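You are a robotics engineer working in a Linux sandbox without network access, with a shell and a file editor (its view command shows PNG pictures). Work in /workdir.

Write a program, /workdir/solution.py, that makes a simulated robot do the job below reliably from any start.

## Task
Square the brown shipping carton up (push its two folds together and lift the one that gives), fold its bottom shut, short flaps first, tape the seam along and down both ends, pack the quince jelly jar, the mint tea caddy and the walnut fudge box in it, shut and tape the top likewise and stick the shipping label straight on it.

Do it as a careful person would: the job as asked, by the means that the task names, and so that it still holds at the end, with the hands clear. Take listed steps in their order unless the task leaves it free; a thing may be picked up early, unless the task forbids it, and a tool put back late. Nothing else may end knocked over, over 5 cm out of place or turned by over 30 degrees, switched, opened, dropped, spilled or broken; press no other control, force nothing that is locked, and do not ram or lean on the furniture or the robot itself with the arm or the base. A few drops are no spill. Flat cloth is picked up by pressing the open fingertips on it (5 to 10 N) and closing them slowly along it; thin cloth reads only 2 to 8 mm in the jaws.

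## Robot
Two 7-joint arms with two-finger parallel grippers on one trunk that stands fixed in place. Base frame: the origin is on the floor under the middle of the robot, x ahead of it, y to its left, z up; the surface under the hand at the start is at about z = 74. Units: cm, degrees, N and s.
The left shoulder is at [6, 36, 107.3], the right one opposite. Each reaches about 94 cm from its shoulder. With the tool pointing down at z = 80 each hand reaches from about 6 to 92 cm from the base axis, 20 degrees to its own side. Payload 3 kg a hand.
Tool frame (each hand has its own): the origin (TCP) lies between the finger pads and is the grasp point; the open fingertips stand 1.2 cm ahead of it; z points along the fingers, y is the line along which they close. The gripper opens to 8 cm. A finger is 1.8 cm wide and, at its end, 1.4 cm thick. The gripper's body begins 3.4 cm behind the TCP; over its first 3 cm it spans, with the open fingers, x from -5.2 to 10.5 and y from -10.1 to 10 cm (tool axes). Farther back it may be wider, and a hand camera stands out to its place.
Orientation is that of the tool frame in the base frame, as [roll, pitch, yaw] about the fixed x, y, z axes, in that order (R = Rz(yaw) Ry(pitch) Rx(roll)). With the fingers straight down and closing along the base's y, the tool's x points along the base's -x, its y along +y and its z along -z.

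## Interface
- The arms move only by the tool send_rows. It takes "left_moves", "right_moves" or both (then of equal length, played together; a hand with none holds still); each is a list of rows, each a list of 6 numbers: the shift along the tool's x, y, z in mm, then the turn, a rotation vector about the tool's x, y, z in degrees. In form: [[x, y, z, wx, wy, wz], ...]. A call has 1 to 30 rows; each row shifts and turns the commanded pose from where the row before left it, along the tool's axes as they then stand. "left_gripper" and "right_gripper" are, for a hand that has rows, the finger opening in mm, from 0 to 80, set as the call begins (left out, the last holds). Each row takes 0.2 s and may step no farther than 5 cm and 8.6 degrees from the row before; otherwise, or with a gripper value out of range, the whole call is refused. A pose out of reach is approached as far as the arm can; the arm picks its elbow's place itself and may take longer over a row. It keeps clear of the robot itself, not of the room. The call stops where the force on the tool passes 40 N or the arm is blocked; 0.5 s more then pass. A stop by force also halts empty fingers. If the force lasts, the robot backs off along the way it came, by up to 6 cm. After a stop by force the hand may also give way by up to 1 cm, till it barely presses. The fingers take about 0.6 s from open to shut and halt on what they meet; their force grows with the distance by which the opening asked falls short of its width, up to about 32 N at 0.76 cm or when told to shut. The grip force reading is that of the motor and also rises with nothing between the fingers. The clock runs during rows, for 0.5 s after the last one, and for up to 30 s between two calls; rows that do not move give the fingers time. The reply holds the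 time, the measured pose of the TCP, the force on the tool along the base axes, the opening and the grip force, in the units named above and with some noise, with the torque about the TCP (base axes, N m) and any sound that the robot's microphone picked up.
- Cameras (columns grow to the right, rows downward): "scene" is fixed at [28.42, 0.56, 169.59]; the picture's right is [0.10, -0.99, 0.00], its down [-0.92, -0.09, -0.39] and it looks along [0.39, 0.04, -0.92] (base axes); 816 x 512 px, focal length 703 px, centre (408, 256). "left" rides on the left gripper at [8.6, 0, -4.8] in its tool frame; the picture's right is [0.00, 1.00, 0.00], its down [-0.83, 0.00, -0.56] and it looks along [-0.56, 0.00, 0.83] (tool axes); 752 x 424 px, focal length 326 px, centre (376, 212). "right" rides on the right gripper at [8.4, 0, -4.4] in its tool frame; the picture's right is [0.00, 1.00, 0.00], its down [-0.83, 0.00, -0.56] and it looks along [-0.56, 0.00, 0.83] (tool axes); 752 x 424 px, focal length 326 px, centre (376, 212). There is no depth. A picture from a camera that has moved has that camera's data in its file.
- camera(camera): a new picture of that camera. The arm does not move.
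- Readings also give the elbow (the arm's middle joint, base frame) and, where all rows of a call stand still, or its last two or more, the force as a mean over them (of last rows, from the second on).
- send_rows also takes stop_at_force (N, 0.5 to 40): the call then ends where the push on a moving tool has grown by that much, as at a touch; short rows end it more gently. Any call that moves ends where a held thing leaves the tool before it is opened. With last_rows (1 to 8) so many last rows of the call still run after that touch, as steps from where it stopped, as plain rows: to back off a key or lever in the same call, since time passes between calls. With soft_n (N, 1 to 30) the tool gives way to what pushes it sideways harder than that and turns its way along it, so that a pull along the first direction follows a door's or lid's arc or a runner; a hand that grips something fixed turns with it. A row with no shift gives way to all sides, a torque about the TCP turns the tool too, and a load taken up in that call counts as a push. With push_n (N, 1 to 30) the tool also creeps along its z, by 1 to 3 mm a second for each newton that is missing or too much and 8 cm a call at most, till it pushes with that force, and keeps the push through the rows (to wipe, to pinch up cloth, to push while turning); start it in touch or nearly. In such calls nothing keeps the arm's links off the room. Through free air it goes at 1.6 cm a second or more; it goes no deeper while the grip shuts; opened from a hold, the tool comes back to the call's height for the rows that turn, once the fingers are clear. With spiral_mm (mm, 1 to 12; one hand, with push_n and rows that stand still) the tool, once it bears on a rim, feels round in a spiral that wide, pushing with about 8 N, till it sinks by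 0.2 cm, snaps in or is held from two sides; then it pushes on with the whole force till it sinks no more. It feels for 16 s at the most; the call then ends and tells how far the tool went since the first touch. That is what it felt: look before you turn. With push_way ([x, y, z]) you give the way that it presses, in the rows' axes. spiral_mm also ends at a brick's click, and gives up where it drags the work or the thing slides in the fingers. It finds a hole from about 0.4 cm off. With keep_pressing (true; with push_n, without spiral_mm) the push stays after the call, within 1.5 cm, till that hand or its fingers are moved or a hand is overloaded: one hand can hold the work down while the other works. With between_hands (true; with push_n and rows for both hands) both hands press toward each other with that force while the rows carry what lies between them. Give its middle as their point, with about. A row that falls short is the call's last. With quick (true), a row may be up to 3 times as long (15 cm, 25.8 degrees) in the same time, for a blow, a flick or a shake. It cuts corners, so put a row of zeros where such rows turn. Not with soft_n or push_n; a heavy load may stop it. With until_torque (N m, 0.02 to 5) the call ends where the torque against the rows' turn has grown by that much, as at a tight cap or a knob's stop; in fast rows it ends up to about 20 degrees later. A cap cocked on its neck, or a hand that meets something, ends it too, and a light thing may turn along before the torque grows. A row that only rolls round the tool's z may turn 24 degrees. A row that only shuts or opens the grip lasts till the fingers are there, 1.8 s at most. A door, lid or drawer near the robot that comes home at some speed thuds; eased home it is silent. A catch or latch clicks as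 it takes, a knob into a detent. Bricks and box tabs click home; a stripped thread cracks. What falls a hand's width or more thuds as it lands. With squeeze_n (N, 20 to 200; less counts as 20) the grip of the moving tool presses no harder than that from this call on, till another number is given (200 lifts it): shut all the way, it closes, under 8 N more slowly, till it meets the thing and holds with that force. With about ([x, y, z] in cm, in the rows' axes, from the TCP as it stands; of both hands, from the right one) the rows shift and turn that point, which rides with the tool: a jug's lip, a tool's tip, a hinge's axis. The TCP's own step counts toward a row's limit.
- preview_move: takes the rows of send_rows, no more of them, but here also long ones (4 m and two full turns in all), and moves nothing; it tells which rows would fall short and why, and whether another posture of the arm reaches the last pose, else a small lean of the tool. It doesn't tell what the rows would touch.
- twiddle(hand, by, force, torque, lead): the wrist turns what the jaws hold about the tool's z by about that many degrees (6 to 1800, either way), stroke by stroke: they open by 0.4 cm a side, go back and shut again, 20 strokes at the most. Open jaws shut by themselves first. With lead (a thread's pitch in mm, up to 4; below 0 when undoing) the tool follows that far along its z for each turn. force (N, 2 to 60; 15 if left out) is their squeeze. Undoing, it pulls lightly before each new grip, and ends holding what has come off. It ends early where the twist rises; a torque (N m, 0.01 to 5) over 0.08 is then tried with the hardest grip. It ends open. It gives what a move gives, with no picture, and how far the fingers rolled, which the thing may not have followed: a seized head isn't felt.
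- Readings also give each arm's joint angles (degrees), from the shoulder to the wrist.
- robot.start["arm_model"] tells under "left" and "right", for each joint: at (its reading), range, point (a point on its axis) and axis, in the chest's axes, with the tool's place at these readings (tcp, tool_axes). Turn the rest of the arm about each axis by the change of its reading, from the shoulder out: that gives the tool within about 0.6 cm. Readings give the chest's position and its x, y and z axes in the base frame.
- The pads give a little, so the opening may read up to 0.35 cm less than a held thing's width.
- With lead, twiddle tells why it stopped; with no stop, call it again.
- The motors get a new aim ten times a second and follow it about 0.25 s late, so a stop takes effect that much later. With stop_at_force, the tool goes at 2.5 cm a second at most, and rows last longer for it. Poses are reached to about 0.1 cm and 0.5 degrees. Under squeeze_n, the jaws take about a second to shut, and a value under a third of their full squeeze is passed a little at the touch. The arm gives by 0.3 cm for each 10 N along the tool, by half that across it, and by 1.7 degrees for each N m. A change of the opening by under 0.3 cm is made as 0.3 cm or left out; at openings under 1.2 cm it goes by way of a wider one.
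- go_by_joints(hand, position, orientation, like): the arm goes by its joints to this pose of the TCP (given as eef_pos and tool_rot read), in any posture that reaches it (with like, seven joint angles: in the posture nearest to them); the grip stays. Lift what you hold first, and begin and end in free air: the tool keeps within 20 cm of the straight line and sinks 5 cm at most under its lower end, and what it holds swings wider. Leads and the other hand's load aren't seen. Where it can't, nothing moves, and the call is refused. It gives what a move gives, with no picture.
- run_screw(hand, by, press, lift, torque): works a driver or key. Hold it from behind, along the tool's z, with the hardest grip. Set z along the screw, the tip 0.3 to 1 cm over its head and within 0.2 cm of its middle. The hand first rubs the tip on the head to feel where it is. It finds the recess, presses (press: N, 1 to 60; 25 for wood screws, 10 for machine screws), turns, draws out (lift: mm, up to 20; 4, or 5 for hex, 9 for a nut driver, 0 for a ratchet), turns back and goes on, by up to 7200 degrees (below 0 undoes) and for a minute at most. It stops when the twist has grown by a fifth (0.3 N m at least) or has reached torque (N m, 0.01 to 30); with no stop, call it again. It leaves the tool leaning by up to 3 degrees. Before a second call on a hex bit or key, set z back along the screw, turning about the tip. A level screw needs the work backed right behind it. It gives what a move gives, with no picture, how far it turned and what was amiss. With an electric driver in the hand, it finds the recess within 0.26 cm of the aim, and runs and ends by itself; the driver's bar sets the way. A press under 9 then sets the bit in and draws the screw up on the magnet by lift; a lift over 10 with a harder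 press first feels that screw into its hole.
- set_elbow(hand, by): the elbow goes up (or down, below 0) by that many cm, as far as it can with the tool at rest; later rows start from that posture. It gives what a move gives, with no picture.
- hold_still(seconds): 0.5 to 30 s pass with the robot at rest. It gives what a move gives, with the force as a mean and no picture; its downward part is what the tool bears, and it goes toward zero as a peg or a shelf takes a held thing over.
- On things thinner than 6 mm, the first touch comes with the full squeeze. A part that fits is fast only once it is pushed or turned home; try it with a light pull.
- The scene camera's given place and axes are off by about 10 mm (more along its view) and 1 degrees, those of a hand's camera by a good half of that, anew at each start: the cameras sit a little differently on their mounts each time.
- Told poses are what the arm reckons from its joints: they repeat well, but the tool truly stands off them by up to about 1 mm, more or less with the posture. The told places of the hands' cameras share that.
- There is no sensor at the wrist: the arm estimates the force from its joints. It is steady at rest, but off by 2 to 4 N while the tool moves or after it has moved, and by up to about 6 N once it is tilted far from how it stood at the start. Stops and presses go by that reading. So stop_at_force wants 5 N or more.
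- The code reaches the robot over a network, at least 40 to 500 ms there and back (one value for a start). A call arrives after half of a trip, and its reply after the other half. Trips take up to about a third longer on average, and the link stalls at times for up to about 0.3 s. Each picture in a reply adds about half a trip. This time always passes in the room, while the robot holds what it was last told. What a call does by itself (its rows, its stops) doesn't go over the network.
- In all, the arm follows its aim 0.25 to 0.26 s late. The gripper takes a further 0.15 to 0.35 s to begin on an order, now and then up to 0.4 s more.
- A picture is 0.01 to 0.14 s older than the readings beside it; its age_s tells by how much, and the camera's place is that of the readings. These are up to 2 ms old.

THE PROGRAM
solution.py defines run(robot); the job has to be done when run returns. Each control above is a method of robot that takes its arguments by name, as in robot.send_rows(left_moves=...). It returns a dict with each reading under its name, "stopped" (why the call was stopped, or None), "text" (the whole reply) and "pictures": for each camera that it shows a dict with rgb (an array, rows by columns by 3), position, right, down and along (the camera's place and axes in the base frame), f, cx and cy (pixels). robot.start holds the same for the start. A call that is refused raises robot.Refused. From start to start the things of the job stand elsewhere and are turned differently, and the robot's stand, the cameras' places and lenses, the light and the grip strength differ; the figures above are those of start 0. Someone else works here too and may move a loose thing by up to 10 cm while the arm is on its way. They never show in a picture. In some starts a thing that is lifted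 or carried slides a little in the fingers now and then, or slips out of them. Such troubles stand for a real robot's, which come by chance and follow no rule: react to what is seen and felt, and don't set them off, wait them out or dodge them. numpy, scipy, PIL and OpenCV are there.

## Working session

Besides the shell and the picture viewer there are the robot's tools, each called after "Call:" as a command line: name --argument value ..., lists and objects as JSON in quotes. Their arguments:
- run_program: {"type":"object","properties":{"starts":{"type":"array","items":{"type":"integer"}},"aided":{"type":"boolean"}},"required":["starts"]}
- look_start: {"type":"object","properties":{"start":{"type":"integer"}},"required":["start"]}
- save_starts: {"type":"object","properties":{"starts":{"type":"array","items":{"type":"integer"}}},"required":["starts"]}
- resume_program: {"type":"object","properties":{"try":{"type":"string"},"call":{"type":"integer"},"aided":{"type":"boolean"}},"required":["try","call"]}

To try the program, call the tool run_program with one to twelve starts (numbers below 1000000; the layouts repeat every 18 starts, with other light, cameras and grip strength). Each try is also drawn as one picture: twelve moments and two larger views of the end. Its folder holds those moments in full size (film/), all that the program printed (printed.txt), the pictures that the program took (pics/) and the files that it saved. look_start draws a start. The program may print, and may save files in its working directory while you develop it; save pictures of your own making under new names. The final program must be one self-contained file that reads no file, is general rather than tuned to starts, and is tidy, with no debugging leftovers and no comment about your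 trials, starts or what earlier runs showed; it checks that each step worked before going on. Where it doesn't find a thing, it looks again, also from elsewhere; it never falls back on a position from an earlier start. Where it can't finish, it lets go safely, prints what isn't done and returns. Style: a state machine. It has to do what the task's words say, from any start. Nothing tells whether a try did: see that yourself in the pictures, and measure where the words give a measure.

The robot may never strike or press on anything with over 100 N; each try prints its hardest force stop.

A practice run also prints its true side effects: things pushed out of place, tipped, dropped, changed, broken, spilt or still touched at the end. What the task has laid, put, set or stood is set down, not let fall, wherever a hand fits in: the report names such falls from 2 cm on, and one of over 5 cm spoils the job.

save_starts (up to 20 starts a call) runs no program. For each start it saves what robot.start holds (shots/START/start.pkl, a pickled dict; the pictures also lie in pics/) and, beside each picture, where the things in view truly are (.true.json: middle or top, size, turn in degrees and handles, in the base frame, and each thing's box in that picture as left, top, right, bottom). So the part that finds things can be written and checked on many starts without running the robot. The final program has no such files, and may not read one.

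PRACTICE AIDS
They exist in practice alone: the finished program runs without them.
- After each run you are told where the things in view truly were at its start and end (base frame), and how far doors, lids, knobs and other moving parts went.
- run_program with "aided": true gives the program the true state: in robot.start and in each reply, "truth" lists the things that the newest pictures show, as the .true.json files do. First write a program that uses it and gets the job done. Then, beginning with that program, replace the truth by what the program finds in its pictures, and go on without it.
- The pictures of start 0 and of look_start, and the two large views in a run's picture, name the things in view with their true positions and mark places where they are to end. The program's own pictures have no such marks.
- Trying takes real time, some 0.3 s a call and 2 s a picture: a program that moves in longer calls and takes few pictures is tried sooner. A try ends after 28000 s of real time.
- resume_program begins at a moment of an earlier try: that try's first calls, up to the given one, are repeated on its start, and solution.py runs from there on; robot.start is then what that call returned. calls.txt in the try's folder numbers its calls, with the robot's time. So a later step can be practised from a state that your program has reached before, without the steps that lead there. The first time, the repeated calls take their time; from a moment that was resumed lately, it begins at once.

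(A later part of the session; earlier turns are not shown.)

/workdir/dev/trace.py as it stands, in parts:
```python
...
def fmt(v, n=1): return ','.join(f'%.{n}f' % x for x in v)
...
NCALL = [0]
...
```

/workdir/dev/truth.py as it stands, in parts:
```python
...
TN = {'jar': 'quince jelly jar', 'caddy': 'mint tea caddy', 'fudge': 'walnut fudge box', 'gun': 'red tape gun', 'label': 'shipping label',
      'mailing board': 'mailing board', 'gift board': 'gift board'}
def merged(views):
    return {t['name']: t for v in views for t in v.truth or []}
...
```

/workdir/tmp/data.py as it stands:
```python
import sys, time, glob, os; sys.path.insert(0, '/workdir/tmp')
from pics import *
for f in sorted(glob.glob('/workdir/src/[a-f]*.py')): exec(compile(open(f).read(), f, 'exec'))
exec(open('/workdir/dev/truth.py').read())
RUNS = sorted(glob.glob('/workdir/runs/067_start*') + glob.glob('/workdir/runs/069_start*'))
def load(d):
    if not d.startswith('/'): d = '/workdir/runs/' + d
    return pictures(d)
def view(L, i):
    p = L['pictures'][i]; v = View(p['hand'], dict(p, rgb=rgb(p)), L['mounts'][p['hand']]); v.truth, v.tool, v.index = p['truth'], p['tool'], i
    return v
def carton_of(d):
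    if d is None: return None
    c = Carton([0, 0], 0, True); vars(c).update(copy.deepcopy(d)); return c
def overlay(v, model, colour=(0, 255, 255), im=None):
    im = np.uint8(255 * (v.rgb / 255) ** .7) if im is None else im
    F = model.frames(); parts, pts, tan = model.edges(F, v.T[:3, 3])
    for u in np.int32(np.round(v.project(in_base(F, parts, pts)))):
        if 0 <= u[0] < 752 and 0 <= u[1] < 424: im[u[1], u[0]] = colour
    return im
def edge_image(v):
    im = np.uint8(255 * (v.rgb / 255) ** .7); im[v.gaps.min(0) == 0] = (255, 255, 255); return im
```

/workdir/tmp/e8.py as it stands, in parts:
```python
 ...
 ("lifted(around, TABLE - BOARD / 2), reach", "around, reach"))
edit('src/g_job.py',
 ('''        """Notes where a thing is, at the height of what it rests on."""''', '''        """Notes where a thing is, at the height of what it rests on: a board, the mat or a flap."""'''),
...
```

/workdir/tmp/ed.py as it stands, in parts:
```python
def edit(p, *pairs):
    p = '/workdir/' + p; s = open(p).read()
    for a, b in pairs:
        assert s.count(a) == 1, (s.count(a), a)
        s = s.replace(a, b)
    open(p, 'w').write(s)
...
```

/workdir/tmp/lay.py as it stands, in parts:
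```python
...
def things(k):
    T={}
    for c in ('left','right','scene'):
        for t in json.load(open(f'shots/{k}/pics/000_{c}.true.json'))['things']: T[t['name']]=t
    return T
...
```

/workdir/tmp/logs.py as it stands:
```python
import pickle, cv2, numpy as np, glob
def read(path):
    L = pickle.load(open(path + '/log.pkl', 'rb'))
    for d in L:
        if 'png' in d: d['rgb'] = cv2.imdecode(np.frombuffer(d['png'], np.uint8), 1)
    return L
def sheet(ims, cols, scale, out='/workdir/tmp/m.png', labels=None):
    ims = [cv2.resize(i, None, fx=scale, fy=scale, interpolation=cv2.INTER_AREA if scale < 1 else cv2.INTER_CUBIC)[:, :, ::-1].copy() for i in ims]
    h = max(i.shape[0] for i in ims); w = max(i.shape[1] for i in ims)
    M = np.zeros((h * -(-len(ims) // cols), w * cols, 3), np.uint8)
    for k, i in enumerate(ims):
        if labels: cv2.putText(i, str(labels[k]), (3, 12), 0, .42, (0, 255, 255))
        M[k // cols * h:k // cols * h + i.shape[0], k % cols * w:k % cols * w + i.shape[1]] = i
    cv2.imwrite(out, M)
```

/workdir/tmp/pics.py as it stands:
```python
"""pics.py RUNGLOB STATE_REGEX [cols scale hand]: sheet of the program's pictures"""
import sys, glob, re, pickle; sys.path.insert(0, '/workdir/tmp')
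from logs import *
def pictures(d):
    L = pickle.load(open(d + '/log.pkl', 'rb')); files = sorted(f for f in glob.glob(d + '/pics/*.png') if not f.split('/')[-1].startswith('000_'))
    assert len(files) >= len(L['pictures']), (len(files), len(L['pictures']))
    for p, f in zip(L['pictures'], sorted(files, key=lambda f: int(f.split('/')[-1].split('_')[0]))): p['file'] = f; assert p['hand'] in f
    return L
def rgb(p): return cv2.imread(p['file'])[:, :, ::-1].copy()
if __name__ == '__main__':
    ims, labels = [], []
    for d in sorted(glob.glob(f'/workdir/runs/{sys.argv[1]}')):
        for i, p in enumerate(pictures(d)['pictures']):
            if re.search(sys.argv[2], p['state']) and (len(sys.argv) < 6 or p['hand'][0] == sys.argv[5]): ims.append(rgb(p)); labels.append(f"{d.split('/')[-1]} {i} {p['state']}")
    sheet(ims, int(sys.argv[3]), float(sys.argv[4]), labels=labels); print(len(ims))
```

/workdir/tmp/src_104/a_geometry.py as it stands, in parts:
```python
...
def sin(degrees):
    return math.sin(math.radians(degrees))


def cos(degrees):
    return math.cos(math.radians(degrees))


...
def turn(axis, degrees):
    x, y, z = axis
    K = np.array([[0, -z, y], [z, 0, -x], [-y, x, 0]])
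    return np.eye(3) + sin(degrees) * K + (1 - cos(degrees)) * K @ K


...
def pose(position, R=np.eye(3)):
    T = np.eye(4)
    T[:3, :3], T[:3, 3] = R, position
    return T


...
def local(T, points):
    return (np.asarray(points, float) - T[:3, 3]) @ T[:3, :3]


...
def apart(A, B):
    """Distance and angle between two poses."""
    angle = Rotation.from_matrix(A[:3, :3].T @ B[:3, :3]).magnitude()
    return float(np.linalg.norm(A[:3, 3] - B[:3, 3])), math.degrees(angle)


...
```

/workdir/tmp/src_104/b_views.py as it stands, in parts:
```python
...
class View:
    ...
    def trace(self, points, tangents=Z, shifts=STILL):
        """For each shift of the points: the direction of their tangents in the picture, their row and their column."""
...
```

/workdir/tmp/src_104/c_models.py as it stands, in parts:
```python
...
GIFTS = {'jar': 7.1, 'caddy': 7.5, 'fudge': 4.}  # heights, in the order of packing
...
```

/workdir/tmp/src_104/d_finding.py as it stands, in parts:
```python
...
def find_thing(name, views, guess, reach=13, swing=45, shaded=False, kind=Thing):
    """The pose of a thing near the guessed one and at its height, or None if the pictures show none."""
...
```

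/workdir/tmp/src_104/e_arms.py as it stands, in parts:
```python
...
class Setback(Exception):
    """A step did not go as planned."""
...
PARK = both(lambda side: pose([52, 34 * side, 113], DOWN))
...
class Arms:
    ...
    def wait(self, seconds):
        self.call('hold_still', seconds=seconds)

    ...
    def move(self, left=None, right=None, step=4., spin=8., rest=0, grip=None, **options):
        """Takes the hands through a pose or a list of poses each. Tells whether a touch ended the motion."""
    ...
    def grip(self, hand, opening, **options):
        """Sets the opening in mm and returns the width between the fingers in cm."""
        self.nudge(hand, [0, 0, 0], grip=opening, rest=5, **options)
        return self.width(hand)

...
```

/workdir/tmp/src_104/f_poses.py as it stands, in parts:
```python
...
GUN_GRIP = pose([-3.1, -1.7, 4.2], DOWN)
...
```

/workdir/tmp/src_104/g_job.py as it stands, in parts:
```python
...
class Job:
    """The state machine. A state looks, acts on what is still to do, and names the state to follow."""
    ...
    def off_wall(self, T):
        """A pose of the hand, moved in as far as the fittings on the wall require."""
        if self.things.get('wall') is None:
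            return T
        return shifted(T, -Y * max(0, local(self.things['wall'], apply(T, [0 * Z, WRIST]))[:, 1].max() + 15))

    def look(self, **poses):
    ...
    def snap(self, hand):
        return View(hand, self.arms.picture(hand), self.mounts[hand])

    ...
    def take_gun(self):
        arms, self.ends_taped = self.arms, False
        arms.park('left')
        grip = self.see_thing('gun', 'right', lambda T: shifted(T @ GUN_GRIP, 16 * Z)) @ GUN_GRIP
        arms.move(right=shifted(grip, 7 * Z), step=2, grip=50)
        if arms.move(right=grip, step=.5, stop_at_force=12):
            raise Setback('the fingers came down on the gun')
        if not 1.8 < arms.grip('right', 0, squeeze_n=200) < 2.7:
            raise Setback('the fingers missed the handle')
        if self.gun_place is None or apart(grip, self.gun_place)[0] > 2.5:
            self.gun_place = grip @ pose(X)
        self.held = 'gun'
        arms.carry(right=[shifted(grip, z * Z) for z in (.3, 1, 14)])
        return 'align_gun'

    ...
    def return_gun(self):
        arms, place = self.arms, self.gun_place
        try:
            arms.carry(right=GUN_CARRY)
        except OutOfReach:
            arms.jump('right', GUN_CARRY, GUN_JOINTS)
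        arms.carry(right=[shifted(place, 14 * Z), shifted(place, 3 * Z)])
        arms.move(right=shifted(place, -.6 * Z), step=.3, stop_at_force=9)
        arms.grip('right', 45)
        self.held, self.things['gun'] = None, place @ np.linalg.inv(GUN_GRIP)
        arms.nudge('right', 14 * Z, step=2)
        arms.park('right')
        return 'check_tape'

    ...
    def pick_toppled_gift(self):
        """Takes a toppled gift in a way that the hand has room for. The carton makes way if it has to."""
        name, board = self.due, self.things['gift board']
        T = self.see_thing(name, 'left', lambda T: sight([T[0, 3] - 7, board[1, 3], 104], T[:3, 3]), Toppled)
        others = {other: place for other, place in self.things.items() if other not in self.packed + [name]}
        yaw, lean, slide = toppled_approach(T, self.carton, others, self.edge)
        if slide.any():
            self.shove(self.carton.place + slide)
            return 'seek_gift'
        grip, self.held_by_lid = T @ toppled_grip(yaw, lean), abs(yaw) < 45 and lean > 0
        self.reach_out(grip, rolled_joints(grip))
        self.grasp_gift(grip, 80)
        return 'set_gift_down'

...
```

```bash
cd /workdir && ls dev tmp | head -120 && cat dev/drop.py && cat tmp/w4.py && cat tmp/ed.py
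```

```text
dev:
aided.py
blk.py
c1.py
c2.py
c3.py
d1.py
drop.py
e1.py
e2.py
e3.py
e4.py
e5.py
e6.py
e7.py
e8.py
f1.py
f2.py
f3.py
f4.py
f5.py
f6.py
f7.py
f8.py
g1.py
g2.py
h1.py
h2.py
h3.py
h4.py
h5.py
h6.py
kin.py
l1.py
l2.py
lib0.py
lib1.py
lib2.py
p1.py
plan.py
q1.py
q2.py
q3.py
q4.py
q5.py
q6.py
q7.py
s1.py
s2.py
s3.py
s4.py
shadow.py
t1.py
t2.py
t3.py
t4.py
t5.py
t6.py
t7.py
tools.py
trace.py
truth.py
u1.py
u2.py
v1.py
wall.py
x1.py

tmp:
a.png
a.py
c1.py
c2.py
c3.py
c4.py
c5.py
c6.py
c7.py
col.pkl
col.py
col2.pkl
data.py
dims.py
ds.pkl
e.py
e1.py
e2.py
e3.py
e4.py
e5.py
e6.py
e7.py
e8.py
ed.py
ends.txt
far.py
fk.py
g.sh
h1.py
ims2.pkl
k1.py
k2.py
k3.py
k4.py
lab.py
lay.py
laymap.py
layouts.py
legs.py
logs.py
m.png
m1.png
m2.png
mock.py
mockall.sh
mont.py
mounts.pkl
o1.txt
o2.txt
pics.py


# ---- dev: test fixture, lets gifts go at chosen places to exercise the search
import random
DROPS = collections.defaultdict(int); _put = Job.put_gift
def put_gift(self):
    name = self.held
    if DROPS[name] >= len(PLAN.get(name, ())): return _put(self)
    arms, where = self.arms, PLAN[name][DROPS[name]]; DROPS[name] += 1
    C = self.carton.T; above = packing_poses(C, name)[0]
    if where[0] == 'lay':
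        B = self.things['gift board']; goal = level([*B[:2, 3] + where[1:3], TABLE - BOARD + .3], where[3]) @ TOPPLED_GRIP
        up = righting_pose(B, name)
        R = arms.aim['left'][:3, :3]; arms.move(left=pose([*up[:2, 3], 100], R), step=2); arms.move(left=pose([*up[:2, 3], TABLE + BERTHS[name].grip[2]], R), step=1, stop_at_force=8); arms.grip('left', 80); arms.nudge('left', 18 * Z)
        back = up @ pose(-5 * Z); arms.jump('left', lifted(back, 100), RIGHTING_JOINTS); arms.move(left=[back, up], step=1.5); arms.grip('left', 0, squeeze_n=20); arms.move(left=lifted(up, 100), step=2)
        arms.jump('left', pose([*goal[:2, 3], 100], DOWN), EASY_JOINTS['left']); arms.jump('left', lifted(goal, 100), rolled_joints(goal)); arms.move(left=goal, step=1, stop_at_force=15); arms.grip('left', 80); arms.nudge('left', 15 * Z)
    else:
        arms.move(left=pose(apply(C, [*where, 0]) * [1, 1, 0] + above[2, 3] * Z, above[:3, :3]), step=2, spin=5); arms.grip('left', 80); arms.wait(2)
    raise Setback('fixture let go %s' % (where,))
Job.put_gift = put_gift
VISITS = 12; FAILS = [0]
_seek = Job.seek_gift
def seek_gift(self):
    v = self.look(left=PARK['left']); M = merged(v); M.update({t['name']: t for t in self.arms.robot.camera(camera='scene').get('truth') or []}); NCALL[0] += 1
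    t = M.get(TN[self.due]); C = self.carton.T
    try: r = _seek(self); return r
    except Setback:
        r = 'FAIL'; FAILS[0] += 1
        if FAILS[0] < 2: raise
    finally: print('seek', t and (t['name'][-5:], fmt(t['centre']), 'in carton ' + fmt(local(C, t['centre'])[:2], 0), 'tilt', t.get('tilt'), 'yaw', t['yaw']), '->', r, self.packed)
Job.seek_gift = seek_gift
exec(open('/workdir/tmp/data.py').read())
class Setback(Exception): pass
run = sys.argv[1]; L = load(run); name, st = [s for k, s in sorted(L['saves'].items()) if s[0] == 'put_gift'][0]
things = {k: v for k, v in st['things'].items() if k not in ('jar', 'caddy')}; things['wall'] = find_edge([view(L, i) for i in range(8)], [78, 85, 74.], -Y)
c = carton_of(st['carton']); print(c.place, st['edge'], things['gift board'][:2, 3], things['wall'][1, 3])
def t(x, y, yaw):
    try: a, l, s = toppled_approach(level([x, y, TABLE - BOARD], yaw), c, things, st['edge']); return '%4d%s%s' % (a, '+-'[l < 0], ('%.0f/%.0f' % tuple(-s) if s.any() else '').ljust(5))
    except Setback: return '    X     '
print(t(79.2, 1.3, 152))
side = things['wall'][1, 3]; cy = c.place[1]
for x, y in [(68, side - 2), (68, side - 5), (82, side - 4), (88, 35), (60, cy + 12), (68, cy + 12), (65, cy + 17), (79, cy + 13), (82, cy + 5)]:
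    print('%.0f,%.0f' % (x, y), *[t(x, y, a) for a in range(0, 360, 45)], flush=True)
def edit(p, *pairs):
    p = '/workdir/' + p; s = open(p).read()
    for a, b in pairs:
        assert s.count(a) == 1, (s.count(a), a)
        s = s.replace(a, b)
    open(p, 'w').write(s)
def between(p, a, b, new):
    p = '/workdir/' + p; s = open(p).read(); i = s.index(a); j = s.index(b, i)
    open(p, 'w').write(s[:i] + new + s[j:])
```

```bash
cd /workdir && grep -H 'left the tool' runs/*/trace.txt | grep -v SETBACK | cut -c1-150; echo; for f in $(grep -l 'left the tool' runs/*/trace.txt); do echo $f $(grep -B5 'left the tool' $f | grep -E '> (jar|caddy|fudge|gun)' | head -1 | cut -c1-50); done
```

```text
runs/069_start21/trace.txt: #228 574s pick_gift:928  L 73.2,30.0,88.3 F-0,-1,-1 w3.21 q2,35,4,96,-10,50,-70 e34 STOP stopped in row 6 (left hand): the
runs/070_start30/trace.txt: #236 698s pick_gift:1323  L 73.5,25.7,89.9 F1,-0,-3 w3.15 q-1,36,13,94,-15,53,-69 e35 STOP stopped in row 6 (left hand): t
runs/073_start38/trace.txt: #136 351s return_gun:1344  R 61.9,-20.3,117.3 F-3,1,-1 w0.00 q-1,8,-5,117,87,95,54 e-37 thud STOP stopped in row 5 (right 
runs/077_start48/trace.txt: #152 422s return_gun:1364  R 58.8,-47.8,81.2 F2,-0,-0 w0.00/17 q-0,25,-11,129,12,26,-19 e-38 STOP stopped in row 5 (right 
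runs/078_start59/trace.txt: #227 628s pick_gift:1401  L 80.4,26.7,86.1 F-1,-0,1 w3.29/0 q9,51,-1,71,-5,59,-72 e32 STOP stopped in row 4 (left hand): t
runs/080_start76/trace.txt: #213 613s pick_gift:1402  L 54.5,29.9,88.4 F-1,2,1 w4.35/0 q10,10,-1,136,-18,39,-56 e34 STOP stopped in row 4 (left hand):
runs/086_start1007/trace.txt: #220 581s put_gift:1414  L 72.0,23.9,100.3 F1,-0,-0 w1.06/0 q16,25,-7,94,3,61,-6 e31 thud STOP stopped in row 7 (left ha
runs/094_start1007/trace.txt: #224 607s put_gift:1828  L 75.2,54.5,85.8 F0,-0,-2 w0.00/5 q-5,38,-12,106,152,37,24 e40 STOP stopped in row 4 (left hand
runs/098_start77/trace.txt: #218 598s pick_gift:1476  L 71.4,23.8,92.7 F1,2,0 w3.92/0 q22,30,-12,100,8,52,13 e29 STOP stopped in row 6 (left hand): th
runs/098_start80/trace.txt: #310 862s take_gun:1347  R 60.5,-42.3,84.2 F1,-0,1 w0.00/27 q1,22,-7,128,5,30,-9 e-37 STOP stopped in row 7 (right hand): 
runs/098_start85/trace.txt: #214 564s pick_gift:1476  L 67.9,22.6,100.3 F-1,-2,0 w4.76/0 q23,18,-12,105,4,57,-4 e31 thud thud STOP stopped in row 10 (
runs/104_start92/trace.txt: #209 583s pick_gift:1530  L 71.8,24.6,90.9 F-0,-0,2 w3.46/0 q20,32,-11,99,8,50,-16 e30 STOP stopped in row 5 (left hand): 

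runs/069_start21/trace.txt > fudge 73.5,28.5 y-173
runs/070_start30/trace.txt > fudge 73.6,24.1,74.0 y2.1 sh1.00 col0.93 TRU
runs/073_start38/trace.txt
runs/077_start48/trace.txt
runs/078_start59/trace.txt > fudge 80.6,25.1,74.0 y7.2 sh1.00 col0.91
runs/080_start76/trace.txt > jar 54.6,29.8,74.0 y0.0 sh0.94 col0.97
runs/086_start1007/trace.txt
runs/094_start1007/trace.txt
runs/098_start77/trace.txt > caddy Thi 71.4,23.9,74.0 y0.0 sh0.89 col0.98
runs/098_start80/trace.txt > gun Thi 63.6,-40.5,74.0 y-0.8 sh0.97 col0.77
runs/098_start85/trace.txt > caddy Thi 67.8,22.7,74.0 y0.0 sh0.89 col0.94
runs/104_start92/trace.txt > caddy Thi 71.9,24.6,74.0 y0.0 sh0.89 col0.97
```

```bash
cd /workdir && grep -B32 -A3 'left the tool' runs/073_start38/trace.txt | cut -c1-150 | grep -E ' R |==|>' | head -40; echo; grep -B4 -A3 'left the tool' runs/077_start48/trace.txt | cut -c1-150 | head -10;  echo; grep -B4 -A22 'left the tool' runs/098_start80/trace.txt | cut -c1-150 | grep -v 'recover:' | head -30
```

```text
   > carton ST 63.9,-6.0 y-5.6 s87 88,57,99,52/0,0,0,0 sh0.74 t0  TRUE ST 63.8,-5.9 y-5.7 s88 92,53,93,53/0,1,0,0
 #110 279s tape:1300  R 84.4,-8.5,112.0 F-2,-0,-4 w2.20 q6,51,1,59,94,78,79 e-33 
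 #111 281s tape:1302  R 84.3,-8.4,103.7 F-3,0,-5 w2.20 q5,57,2,60,94,78,72 e-33 
 #112 284s tape:1304  R 81.6,-8.2,103.6 F1,-1,-3 w2.25 q7,50,0,71,96,79,67 e-33 rip 
 #113 287s tape:1305  R 81.6,-8.2,107.5 F1,-1,-3 w2.25 q6,47,1,72,96,79,70 e-33 
 #114 292s tape:1311  R 79.0,-7.9,110.9 F-1,-0,-3 w2.20 q6,39,2,80,95,78,66 e-33 
 #115 294s tape:1313  R 79.0,-7.9,110.0 F-2,2,1 w2.20 q6,40,2,80,95,78,66 e-33 snap rip STOP stopped in row 8 (right hand): the force on the tool chan
 #117 301s tape:1315  R 68.6,-6.9,110.0 F-2,-1,4 w2.20 q6,22,4,106,98,77,56 e-33 rip rip rip 
 #120 313s tape:1318  R 58.1,-5.9,109.9 F-2,-0,6 w2.20 q6,7,7,128,102,76,50 e-34 rip rip rip 
 #121 314s tape:1320  R 58.1,-5.9,110.9 F-0,-1,-5 w2.20 q6,6,7,128,102,76,50 e-34 
 #122 321s tape:1321  R 42.0,-4.3,107.9 F-2,-0,-5 w2.20 q10,-14,11,155,113,75,-10 e-34 
 #123 323s tape:1321  R 38.5,-3.9,105.0 F0,-0,-4 w2.20 q12,-14,13,160,117,76,-29 e-34 
 #127 331s tape:1325  R 35.9,-3.7,102.5 F-2,2,-3 w2.20 q13,-13,14,164,120,78,-39 e-34 
 #128 334s tape:1327  R 34.9,-3.6,98.3 F-2,1,-3 w2.20 q12,-5,15,164,121,80,-57 e-33 
 #129 337s tape:1330  R 35.8,-3.6,98.3 F-7,1,-2 w2.20 q11,-4,14,162,120,80,-56 e-33 rip 
 #130 340s tape:1331  R 36.0,-3.6,95.4 F-10,0,-2 w2.25 q11,3,14,161,119,81,-61 e-32 rip rip 
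 #131 341s tape:1333  R 34.3,-3.5,95.4 F-3,-0,-4 w2.25 q12,1,15,163,121,82,-62 e-32 
 #134 348s tape:1338  R 49.1,-5.2,118.0 F-0,-0,-3 w2.23 q10,-14,7,141,106,73,30 e-35 snap 
   > roller -17.1,-3.3,0.5 sag 0.9
== return_gun 0 after call 135
 #136 351s return_gun:1344  R 61.9,-20.3,117.3 F-3,1,-1 w0.00 q-1,8,-5,117,87,95,54 e-37 thud STOP stopped in row 5 (right hand): the held thing left 
== recover 0 after call 136
 #137 352s recover:1476  L 52.0,33.9,113.0 F1,-0,1 w8.00 q21,-18,-17,129,-6,69,7 e39 R 61.9,-20.3,117.3 F-2,0,-1 w0.00 q-1,8,-5,116,87,95,54 e-37 

== return_gun 0 after call 148
 #149 415s return_gun:1359  R 61.9,-20.1,117.5 F2,1,-4 w2.21/22 q1,8,-7,116,87,95,54 e-37 
 #150 419s return_gun:1362  R 58.5,-47.9,92.7 F-0,1,-4 w2.21/22 q3,10,-16,130,4,40,-14 e-38 
 #151 420s return_gun:1363  R 58.8,-47.8,82.8 F2,-0,-1 w2.21/22 q0,23,-12,130,11,27,-18 e-38 
 #152 422s return_gun:1364  R 58.8,-47.8,81.2 F2,-0,-0 w0.00/17 q-0,25,-11,129,12,26,-19 e-38 STOP stopped in row 5 (right hand): the held thing left 
!! SETBACK return_gun stopped in row 5 (right hand): the held thing left the tool; the commanded pose is now the measured one
== recover 0 after call 152
 #153 424s recover:1491  L 52.0,33.9,112.9 F3,0,2 w8.00/0 q12,-18,-8,129,-3,69,5 e37 R 58.8,-47.8,81.2 F0,0,-0 w0.00/17 q-0,25,-11,129,12,25,-19 e-38 
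 #154 426s recover:1498  L 52.0,33.9,112.9 F2,0,2 w8.00/0 q12,-18,-8,129,-3,69,5 e37 

   > gun Thi 63.6,-40.5,74.0 y-0.8 sh0.97 col0.77
 #307 854s take_gun:1339  R 60.5,-42.2,85.2 F-0,-1,1 w4.99/0 q1,20,-7,128,4,32,-9 e-37 
 #308 857s take_gun:1340  R 60.5,-42.2,78.2 F1,-1,1 w4.99/0 q-0,30,-6,126,6,24,-10 e-37 
 #309 860s take_gun:1342  R 60.5,-42.2,78.2 F1,-1,1 w2.21/38 q-0,30,-6,126,6,24,-10 e-37 
 #310 862s take_gun:1347  R 60.5,-42.3,84.2 F1,-0,1 w0.00/27 q1,22,-7,128,5,30,-9 e-37 STOP stopped in row 7 (right hand): the held thing left the too
!! SETBACK take_gun stopped in row 7 (right hand): the held thing left the tool; the commanded pose is now the measured one
== recover 0 after call 310
== take_gun 1 after call 316
 #317 876s take_gun:1337  L 51.9,34.0,113.0 F-2,-0,1 w8.00/0 q-11,-18,12,129,4,68,-1 e34 
 #318 879s look:1019  R 60.4,-42.2,94.2 F0,-1,-0 w8.00/0 q1,10,-8,127,2,44,-6 e-37 
   > gun Thi 63.4,-40.6,74.0 y-2.2 sh0.94 col0.68
 #320 881s take_gun:1339  R 60.2,-42.1,85.2 F-1,-1,1 w4.99/0 q0,20,-6,128,4,32,-7 e-37 
 #321 884s take_gun:1340  R 60.1,-42.1,78.3 F1,-2,-0 w4.99/0 q-1,30,-5,127,6,24,-9 e-37 
 #322 887s take_gun:1342  R 60.1,-42.1,78.3 F0,-2,0 w2.21/38 q-1,30,-5,127,6,24,-9 e-37 
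 #323 890s take_gun:1347  R 60.1,-42.1,92.2 F1,1,-5 w2.21/38 q1,12,-7,128,2,41,-6 e-37 
== align_gun 0 after call 323
 #324 897s align_gun:1353  R 61.5,-25.5,110.8 F-2,-1,-1 w2.21/38 q-7,16,-2,105,61,99,38 e-38 
 #325 900s align_gun:1353  R 61.9,-20.1,117.0 F-4,-1,0 w2.21/38 q-7,8,1,116,86,95,55 e-37 
   > sag -1.5609263862118663 False
== tape 0 after call 326
 #327 903s look:1019  L 51.1,14.3,109.0 F-3,-0,2 w8.00/0 q6,-11,18,128,7,59,-40 e33 
   > carton ST 59.7,-0.7 y-0.7 s92 88,40,78,43/90,90,90,90 sh0.89 t0
```

```bash
cd /workdir && python3 - <<'E'
exec(open('tmp/ed.py').read())
edit('src/g_job.py',
 ("        if self.gun_place is None or apart(grip, self.gun_place)[0] > 2.5:\n", "        if self.gun_place is None:\n"),
 ("        self.held, self.things['gun'] = None, place @ np.linalg.inv(GUN_GRIP)\n", "        self.held = self.gun_place = None\n        self.things['gun'] = place @ np.linalg.inv(GUN_GRIP)\n"))
E
cat > dev/drop2.py <<'E'


# ---- dev: test fixture, lets gifts go during the lift to exercise the search
import random
RNG = random.Random(SEED); DROPS = collections.defaultdict(int); _put = Job.put_gift
def put_gift(self):
    name, arms, T = self.held, self.arms, self.gift_place
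    if DROPS[name] >= COUNT.get(name, 0): return _put(self)
    DROPS[name] += 1
    h, a, tilt = RNG.uniform(7, 18), RNG.uniform(0, 360), RNG.uniform(8, 20)
    arms.move(left=self.off_wall(pose(T[:3, 3] + h * Z, turn([cos(a), sin(a), 0], tilt) @ T[:3, :3])), step=2, spin=4)
    arms.grip('left', 80); arms.wait(3)
    raise Setback('fixture %s h%.0f a%.0f t%.0f' % (name, h, a, tilt))
Job.put_gift = put_gift
VISITS = 14; FAILS = [0]
_seek = Job.seek_gift
def seek_gift(self):
    v = self.look(left=PARK['left']); M = merged(v); M.update({t['name']: t for t in self.arms.robot.camera(camera='scene').get('truth') or []}); NCALL[0] += 1
    t = M.get(TN[self.due]); C = self.carton.T; r = 'FAIL'
    try: r = _seek(self); return r
    except Setback:
        FAILS[0] += 1
        if FAILS[0] < 2: raise
    finally: print('seek', t and '%s %s (%s) tilt %s yaw %s' % (t['name'][-5:], fmt(t['centre'], 0), fmt(local(C, t['centre'])[:2], 0), t.get('tilt'), t['yaw']), '->', r, len(self.packed))
Job.seek_gift = seek_gift
_ta = toppled_approach
def toppled_approach(*a):
    try: r = _ta(*a)
    except Setback:
        FAILS[0] += 1
        if FAILS[0] > 2: globals()['VISITS'] = JOB[0].visit + 1
        raise
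    print('  grip', *r); return r
E
cat > tmp/fx.sh <<'E'
#!/bin/bash
# fx.sh RUN SEED "COUNT" [nth put_gift]
cd /workdir; c=$(grep '== put_gift 0' runs/$1/trace.txt | sed -n "${4:-1}p" | awk '{print $NF}')
printf "\nSEED = $2; COUNT = $3\n" > dev/seed.py
python3 build.py shadow dev/seed.py dev/drop2.py --until raise_flaps --resume $1 $c; echo call $c
E
chmod +x tmp/fx.sh; tmp/fx.sh 104_start99 1 "dict(jar=3, caddy=3, fudge=1)"
```

```text
shadow 1957 lines
call 196
```

Call:
resume_program --try "104_start99" --call 196 --aided true

```text
start 99: the program ran to its end; ended at 842 s after 193 calls; force stops 0; side effects: pc quince was dropped, not set down; quince jelly jar was let fall 14 cm into its place; picture: runs/105_start99/film.png
truly, at the start (base frame, cm): brown shipping carton middle [64.2, 11.5, 74.2], turned -90.0 degrees; quince jelly jar middle [54.0, 34.7, 78.7], turned -98.0 degrees; brown shipping carton inside top [59.7, 11.5, 81.8], turned -90.0 degrees; mint tea caddy middle [63.5, 33.4, 78.9], turned -98.0 degrees; walnut fudge box middle [72.9, 32.2, 77.2], turned -98.0 degrees; shipping label middle [72.7, -24.4, 82.7], turned -89.0 degrees; label feeder middle [75.3, -24.3, 78.9], turned -89.0 degrees; brown shipping carton back wall middle [64.2, -3.5, 75.1], turned to 178.0 degrees (shut 90.0, open 0.0); brown shipping carton back top flap middle [73.1, -3.5, 75.1], turned to 0.0 degrees (shut 90.0, open 0.0); brown shipping carton back bottom flap middle [55.3, -3.5, 75.1], turned to 0.0 degrees (shut 90.0, open 0.0); mailing board middle [65.9, -31.7, 74.6], turned -89.0 degrees; red tape gun middle [64.5, -36.9, 78.1], turned 1.0 degrees; brown shipping carton front top flap middle [73.1, 11.5, 74.2], turned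 to 0.0 degrees (shut 90.0, open 0.0); brown shipping carton front bottom flap middle [55.3, 11.5, 74.2], turned to 0.0 degrees (shut 90.0, open 0.0); brown shipping carton left bottom flap middle [55.7, 15.0, 74.8], turned to 0.0 degrees (shut 90.0, open 0.0); gift board middle [63.5, 33.4, 74.6], turned -98.0 degrees
truly, at the end (base frame, cm): brown shipping carton middle [58.9, 12.2, 79.2], turned 1.0 degrees; quince jelly jar middle [63.0, 36.5, 77.8], turned -60.0 degrees; brown shipping carton inside top [59.1, 4.5, 74.8], turned 1.0 degrees; mint tea caddy middle [67.8, 31.7, 79.7], turned -102.0 degrees; walnut fudge box middle [72.9, 32.2, 77.2], turned -97.0 degrees; shipping label middle [72.7, -24.4, 82.7], turned -89.0 degrees; brown shipping carton front top flap middle [58.9, 15.8, 85.4], turned to -72.7 degrees (shut 90.0, open 0.0); red tape gun middle [64.2, -36.8, 78.1], turned 2.0 degrees; brown shipping carton left top flap middle [48.2, 4.3, 87.7], turned to 0.1 degrees (shut 90.0, open 0.0); brown shipping carton back top flap middle [59.8, -6.8, 85.4], turned to -73.1 degrees (shut 90.0, open 0.0); gift board middle [63.4, 33.4, 74.6], turned -97.0 degrees; mailing board middle [65.9, -31.7, 74.6], turned -89.0 degrees; label feeder middle [75.3, -24.3, 78.9], turned -89.0 degrees; brown shipping carton right top flap middle [70.5, 4.7, 87.7], turned to 0.2 degrees (shut 90.0, open 0.0)
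truly, parts that move: brown shipping carton back wall turns from 90 (shut) to 0 (open) degrees: 178 at the start, 45 to 178 on the way, 92 at the end; brown shipping carton back top flap turns from 90 (shut) to 0 (open) degrees: 0 at the start, -122 to 1.4 on the way, -73.1 at the end; brown shipping carton back bottom flap turns from 90 (shut) to 0 (open) degrees: 0 at the start, -1.4 to 90.4 on the way, 90.3 at the end; brown shipping carton front top flap turns from 90 (shut) to 0 (open) degrees: 0 at the start, -121.4 to 1.2 on the way, -72.7 at the end; brown shipping carton front bottom flap turns from 90 (shut) to 0 (open) degrees: 0 at the start, -2.2 to 90.4 on the way, 90.3 at the end; brown shipping carton left bottom flap turns from 90 (shut) to 0 (open) degrees: 0 at the start, -1.4 to 153.4 on the way, 90.1 at the end; brown shipping carton left wall turns from 90 (shut) to 0 (open) degrees: 2 at the start, 2 to 135 on the way, 88 at the end; brown shipping carton left top flap turns from 90 (shut) to 0 (open) degrees: 0 at the start, 0 to 0.1 on the way, 0.1 at the end
seek y jar 56,36,79 (-2,32) tilt 0 yaw -98.0 -> pick_gift 0
! pick_gift #225 the fingers came down on the jar
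seek y jar 56,36,79 (-2,32) tilt 0 yaw -98.0 -> pick_gift 0
seek y jar 56,34,79 (-2,29) tilt 0 yaw -103.0 -> pick_gift 0
seek y jar 63,36,78 (4,32) tilt 90 yaw -60.0 -> pick_toppled_gift 0
! pick_toppled_gift #308 the hand has no room at the fallen gift
seek y jar 63,36,78 (4,32) tilt 90 yaw -60.0 -> pick_toppled_gift 0
! pick_toppled_gift #331 the hand has no room at the fallen gift
seek y jar 63,36,78 (4,32) tilt 90 yaw -60.0 -> pick_toppled_gift 0
! pick_toppled_gift #360 the hand has no room at the fallen gift
seek y jar 63,36,78 (4,32) tilt 90 yaw -60.0 -> pick_toppled_gift 0
Not done: packing the gifts, shutting the top, taping the top, sticking the label on. Last trouble: the hand has no room at the fallen gift.
```

```bash
cd /workdir && export OMP_NUM_THREADS=1 && sed -n '/== pick_gift/,/SETBACK pick_gift/p' runs/105_start99/trace.txt | head -14 | cut -c1-200; python3 tmp/pics.py '105*' 'pick_gift|pick_toppled' 3 .7
```

```text
== pick_gift 0 after call 221
 #222 572s look:1062  L 56.4,36.3,91.4 F-0,-2,0 w8.00/0 q2,6,-0,137,-20,37,-80 e36 
   > jar Thi 56.3,36.1,74.0 y0.0 sh0.94 col0.99  TRUE 56.3,36.2 y172.0 t0
 #224 574s grasp_gift:1538  L 56.3,36.1,85.8 F-0,-1,0 w7.01/0 q2,14,-1,137,-24,30,-75 e36 
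 #225 576s grasp_gift:1539  L 56.3,36.2,81.9 F-0,-2,-0 w7.01/0 q5,20,-5,136,-26,25,-73 e35 STOP stopped in row 9 (left hand): the force on the tool changed by as much as was asked; the commanded pose 
!! SETBACK pick_gift the fingers came down on the jar
== pick_gift 1 after call 246
 #247 615s look:1062  L 56.4,36.3,91.3 F0,-2,0 w8.00/0 q-2,7,4,136,-21,38,-79 e36 
   > jar Thi 56.3,36.1,74.0 y0.0 sh0.89 col0.99  TRUE 56.3,36.2 y172.0 t0
 #249 616s grasp_gift:1538  L 56.3,36.2,85.8 F-0,-1,0 w6.98/0 q-2,14,3,136,-26,31,-74 e36 
 #250 619s grasp_gift:1539  L 56.4,36.2,81.3 F-1,-1,1 w6.98/0 q-0,21,1,135,-30,26,-70 e36 
 #251 622s grasp_gift:1542  L 56.4,36.2,81.3 F-1,-2,1 w5.31/19 q-0,21,1,135,-30,26,-70 e36 
 #252 624s pick_gift:1531  L 56.3,36.2,99.7 F-1,-2,-3 w5.31/20 q-2,-2,5,134,-16,49,-84 e36 
 #253 626s put_gift:1920  L 56.3,36.2,91.1 F-0,-1,-1 w5.31/18 q-4,7,4,137,1,35,-99 e36 Traceback (most recent call last):
  File "/workdir/tmp/pics.py", line 13, in <module>
    for i, p in enumerate(pictures(d)['pictures']):
                          ~~~~~~~~^^^
  File "/workdir/tmp/pics.py", line 7, in pictures
    for p, f in zip(L['pictures'], sorted(files, key=lambda f: int(f.split('/')[-1].split('_')[0]))): p['file'] = f; assert p['hand'] in f
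                                                                                                                            ^^^^^^^^^^^^^^
AssertionError
```

View /workdir/tmp/m.png

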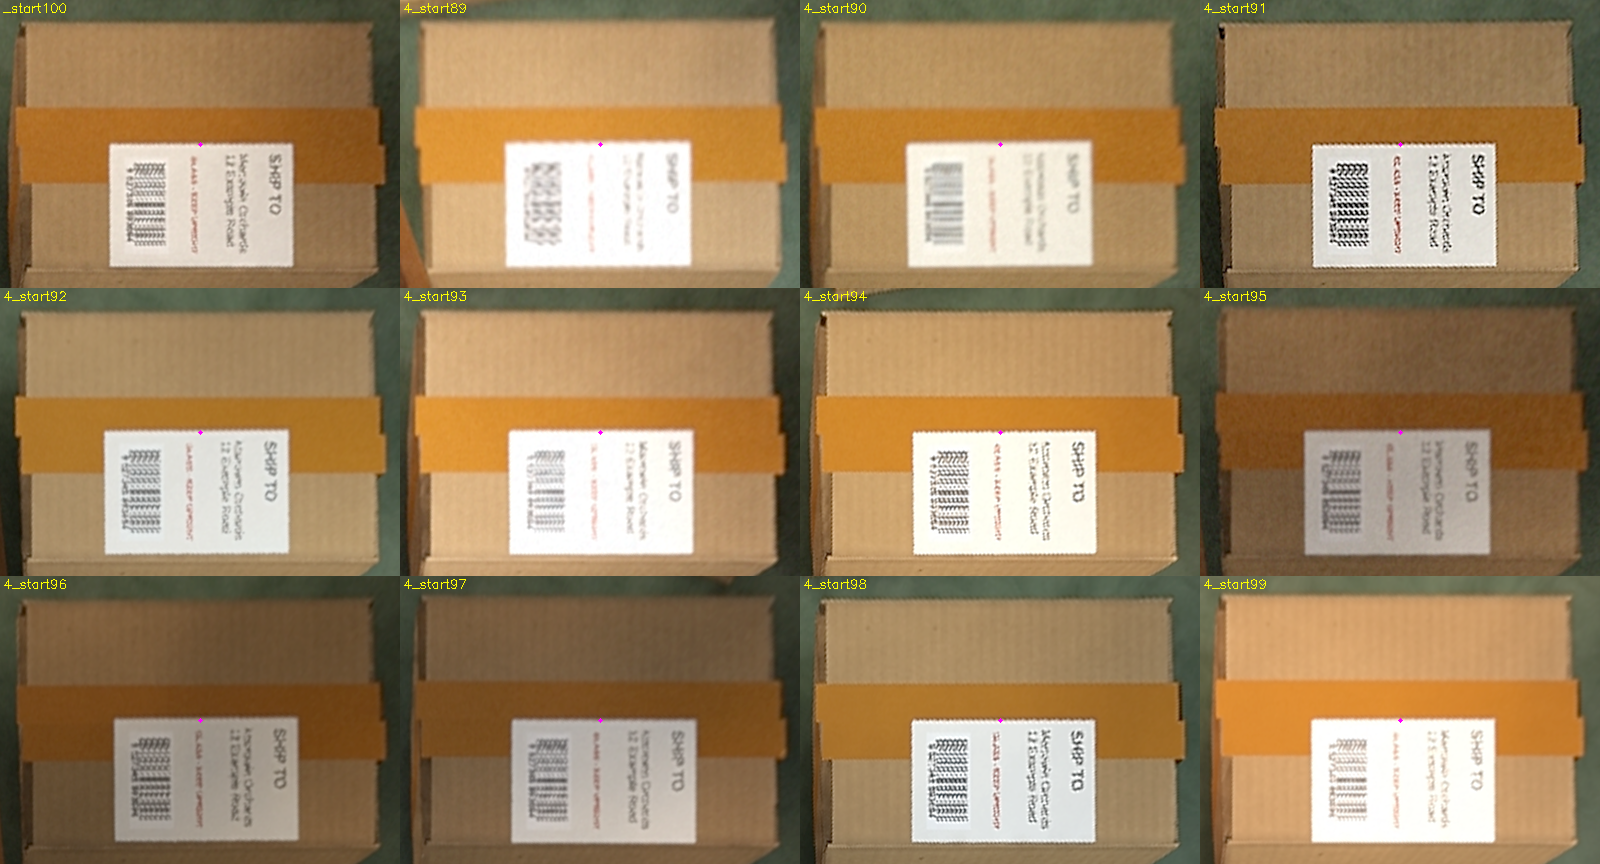

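```bash
cd /workdir && sed -i "s|files = \(.*\)$|files = [f for f in \1 if 'scene' not in f]|" tmp/pics.py && sed -n 1,8p tmp/pics.py && export OMP_NUM_THREADS=1 && python3 tmp/pics.py '105*' 'pick_toppled' 2 .6
```

```text
"""pics.py RUNGLOB STATE_REGEX [cols scale hand]: sheet of the program's pictures"""
import sys, glob, re, pickle; sys.path.insert(0, '/workdir/tmp')
from logs import *
def pictures(d):
    L = pickle.load(open(d + '/log.pkl', 'rb')); files = [f for f in sorted(f for f in glob.glob(d + '/pics/*.png') if not f.split('/')[-1].startswith('000_')) if 'scene' not in f]
    assert len(files) >= len(L['pictures']), (len(files), len(L['pictures']))
    for p, f in zip(L['pictures'], sorted(files, key=lambda f: int(f.split('/')[-1].split('_')[0]))): p['file'] = f; assert p['hand'] in f
    return L
6
```

View /workdir/tmp/m.png

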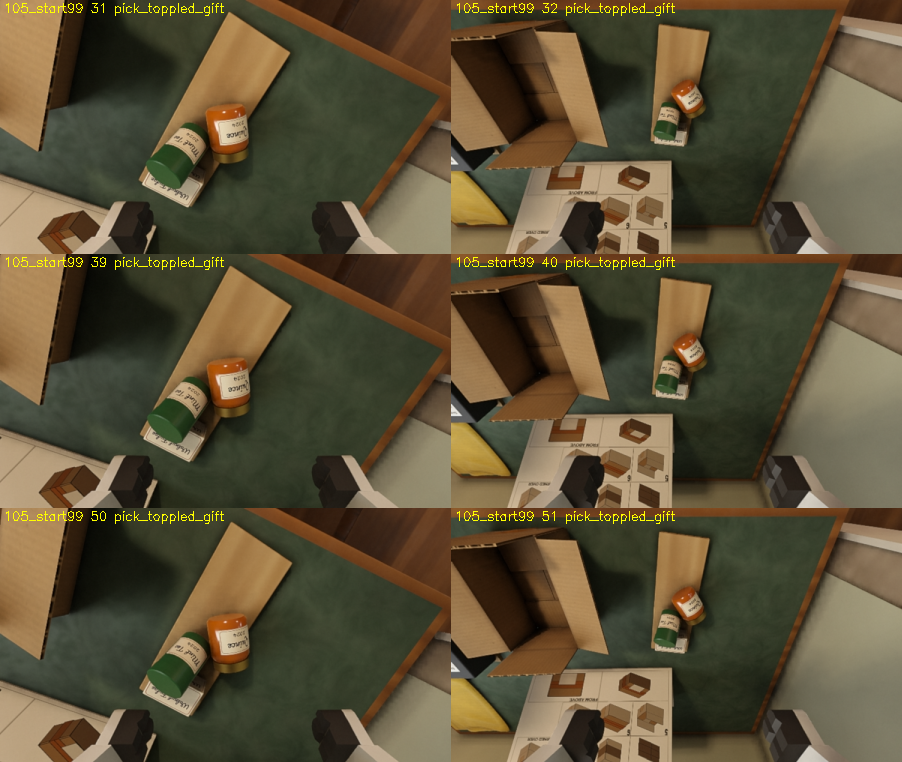

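```bash
cd /workdir && python3 - <<'E'
exec(open('tmp/ed.py').read())
edit('src/g_job.py',
 ("        others = {other: place for other, place in self.things.items() if other not in self.packed + [name]}\n",
  "        views = [self.snap('left')]\n"
  "        seen = {other: find_thing(other, views, self.things[other]) for other in GIFTS if other not in self.packed + [name]}\n"
  "        others = {other: place for other, place in {**self.things, **dict.fromkeys(GIFTS), **seen}.items() if place is not None}\n"))
edit('dev/drop2.py', ("RNG.uniform(8, 20)", "RNG.uniform(3, 12)"))
E
tmp/fx.sh 104_start96 2 "dict(jar=2, caddy=5, fudge=2)"
```

```text
shadow 1959 lines
call 198
```

Call:
resume_program --try "104_start96" --call 198 --aided true

```text
start 96: the program ran to its end; ended at 891 s after 182 calls; force stops 0; side effects: pc tea on the floor; pc tea was dropped, not set down; picture: runs/106_start96/film.png
truly, at the start (base frame, cm): brown shipping carton middle [69.2, 1.5, 74.2], turned -90.0 degrees; quince jelly jar middle [60.0, 26.1, 78.7], turned -101.0 degrees; brown shipping carton inside top [64.7, 1.5, 81.8], turned -90.0 degrees; mint tea caddy middle [69.3, 24.3, 78.9], turned -101.0 degrees; walnut fudge box middle [78.6, 22.5, 77.2], turned -101.0 degrees; shipping label middle [77.7, -34.9, 82.7], turned -90.0 degrees; brown shipping carton back bottom flap middle [60.3, -13.5, 75.1], turned to 0.0 degrees (shut 90.0, open 0.0); brown shipping carton back wall middle [69.2, -13.5, 75.1], turned to 178.0 degrees (shut 90.0, open 0.0); label feeder middle [80.3, -34.9, 78.9], turned -90.0 degrees; mailing board middle [70.6, -42.1, 74.6], turned -90.0 degrees; red tape gun middle [69.1, -47.2, 78.1], turned 0.0 degrees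; brown shipping carton back top flap middle [78.1, -13.5, 75.1], turned to 0.0 degrees (shut 90.0, open 0.0); brown shipping carton front bottom flap middle [60.3, 1.5, 74.2], turned to 0.0 degrees (shut 90.0, open 0.0); gift board middle [69.3, 24.3, 74.6], turned -101.0 degrees; brown shipping carton left bottom flap middle [60.7, 5.0, 74.8], turned to 0.0 degrees (shut 90.0, open 0.0); brown shipping carton left wall middle [69.2, 5.0, 74.8], turned to 2.0 degrees (shut 90.0, open 0.0)
truly, at the end (base frame, cm): brown shipping carton middle [64.4, 1.6, 79.2], turned -6.0 degrees; quince jelly jar middle [64.4, -2.2, 77.9], turned -133.0 degrees; brown shipping carton inside top [63.6, -6.0, 74.8], turned -6.0 degrees; mint tea caddy middle [57.2, -7.8, 2.6], turned -17.0 degrees; walnut fudge box middle [78.6, 22.6, 77.2], turned -101.0 degrees; shipping label middle [77.7, -34.9, 82.7], turned -90.0 degrees; brown shipping carton back top flap middle [62.8, -17.3, 85.4], turned to -72.7 degrees (shut 90.0, open 0.0); brown shipping carton left top flap middle [52.7, -4.9, 87.7], turned to 0.0 degrees (shut 90.0, open 0.0); brown shipping carton back wall middle [63.2, -13.7, 79.2], turned to 91.5 degrees (shut 90.0, open 0.0); brown shipping carton front top flap middle [64.7, 5.2, 85.5], turned to -71.2 degrees (shut 90.0, open 0.0); red tape gun middle [68.5, -47.5, 78.1], turned 0.0 degrees; gift board middle [69.3, 24.3, 74.6], turned -101.0 degrees; brown shipping carton right top flap middle [74.9, -7.2, 87.7], turned to 0.1 degrees (shut 90.0, open 0.0); mailing board middle [70.6, -42.1, 74.6], turned -90.0 degrees; label feeder middle [80.3, -34.9, 78.9], turned -90.0 degrees; brown shipping carton left wall middle [52.7, -4.9, 79.2], turned to 88.5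 degrees (shut 90.0, open 0.0)
truly, parts that move: brown shipping carton back bottom flap turns from 90 (shut) to 0 (open) degrees: 0 at the start, -1.4 to 90.3 on the way, 90.2 at the end; brown shipping carton back wall turns from 90 (shut) to 0 (open) degrees: 178 at the start, 45 to 178 on the way, 91.5 at the end; brown shipping carton back top flap turns from 90 (shut) to 0 (open) degrees: 0 at the start, -121.3 to 1.5 on the way, -72.7 at the end; brown shipping carton front bottom flap turns from 90 (shut) to 0 (open) degrees: 0 at the start, -1.9 to 90.3 on the way, 90.2 at the end; brown shipping carton left bottom flap turns from 90 (shut) to 0 (open) degrees: 0 at the start, 0 to 147.2 on the way, 89.9 at the end; brown shipping carton left wall turns from 90 (shut) to 0 (open) degrees: 2 at the start, 2 to 135 on the way, 88.5 at the end; brown shipping carton left top flap turns from 90 (shut) to 0 (open) degrees: 0 at the start, 0 to 0 on the way, 0 at the end; brown shipping carton front top flap turns from 90 (shut) to 0 (open) degrees: 0 at the start, -119 to 1.2 on the way, -71.2 at the end
seek y jar 65,36,77 (-3,42) tilt 90 yaw -17.0 -> pick_toppled_gift 0
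  grip 0 12 [0 0]
seek y jar 73,39,78 (5,46) tilt 0 yaw -139.0 -> pick_gift 0
seek y jar 76,40,78 (8,47) tilt 0 yaw -139.0 -> pick_gift 0
! seek_gift #348 the caddy is not where it can be seen
seek caddy 57,-8,3 (-6,-2) tilt 89 yaw -17.0 -> FAIL 1
! seek_gift #377 the caddy is not where it can be seen
seek caddy 57,-8,3 (-6,-2) tilt 89 yaw -17.0 -> FAIL 1
Not done: packing the gifts, shutting the top, taping the top, sticking the label on. Last trouble: the caddy is not where it can be seen.
```

```bash
cd /workdir && tmp/fx.sh 104_start91 3 "dict(caddy=6, fudge=2)" 2
```

```text
shadow 1959 lines
call 221
```

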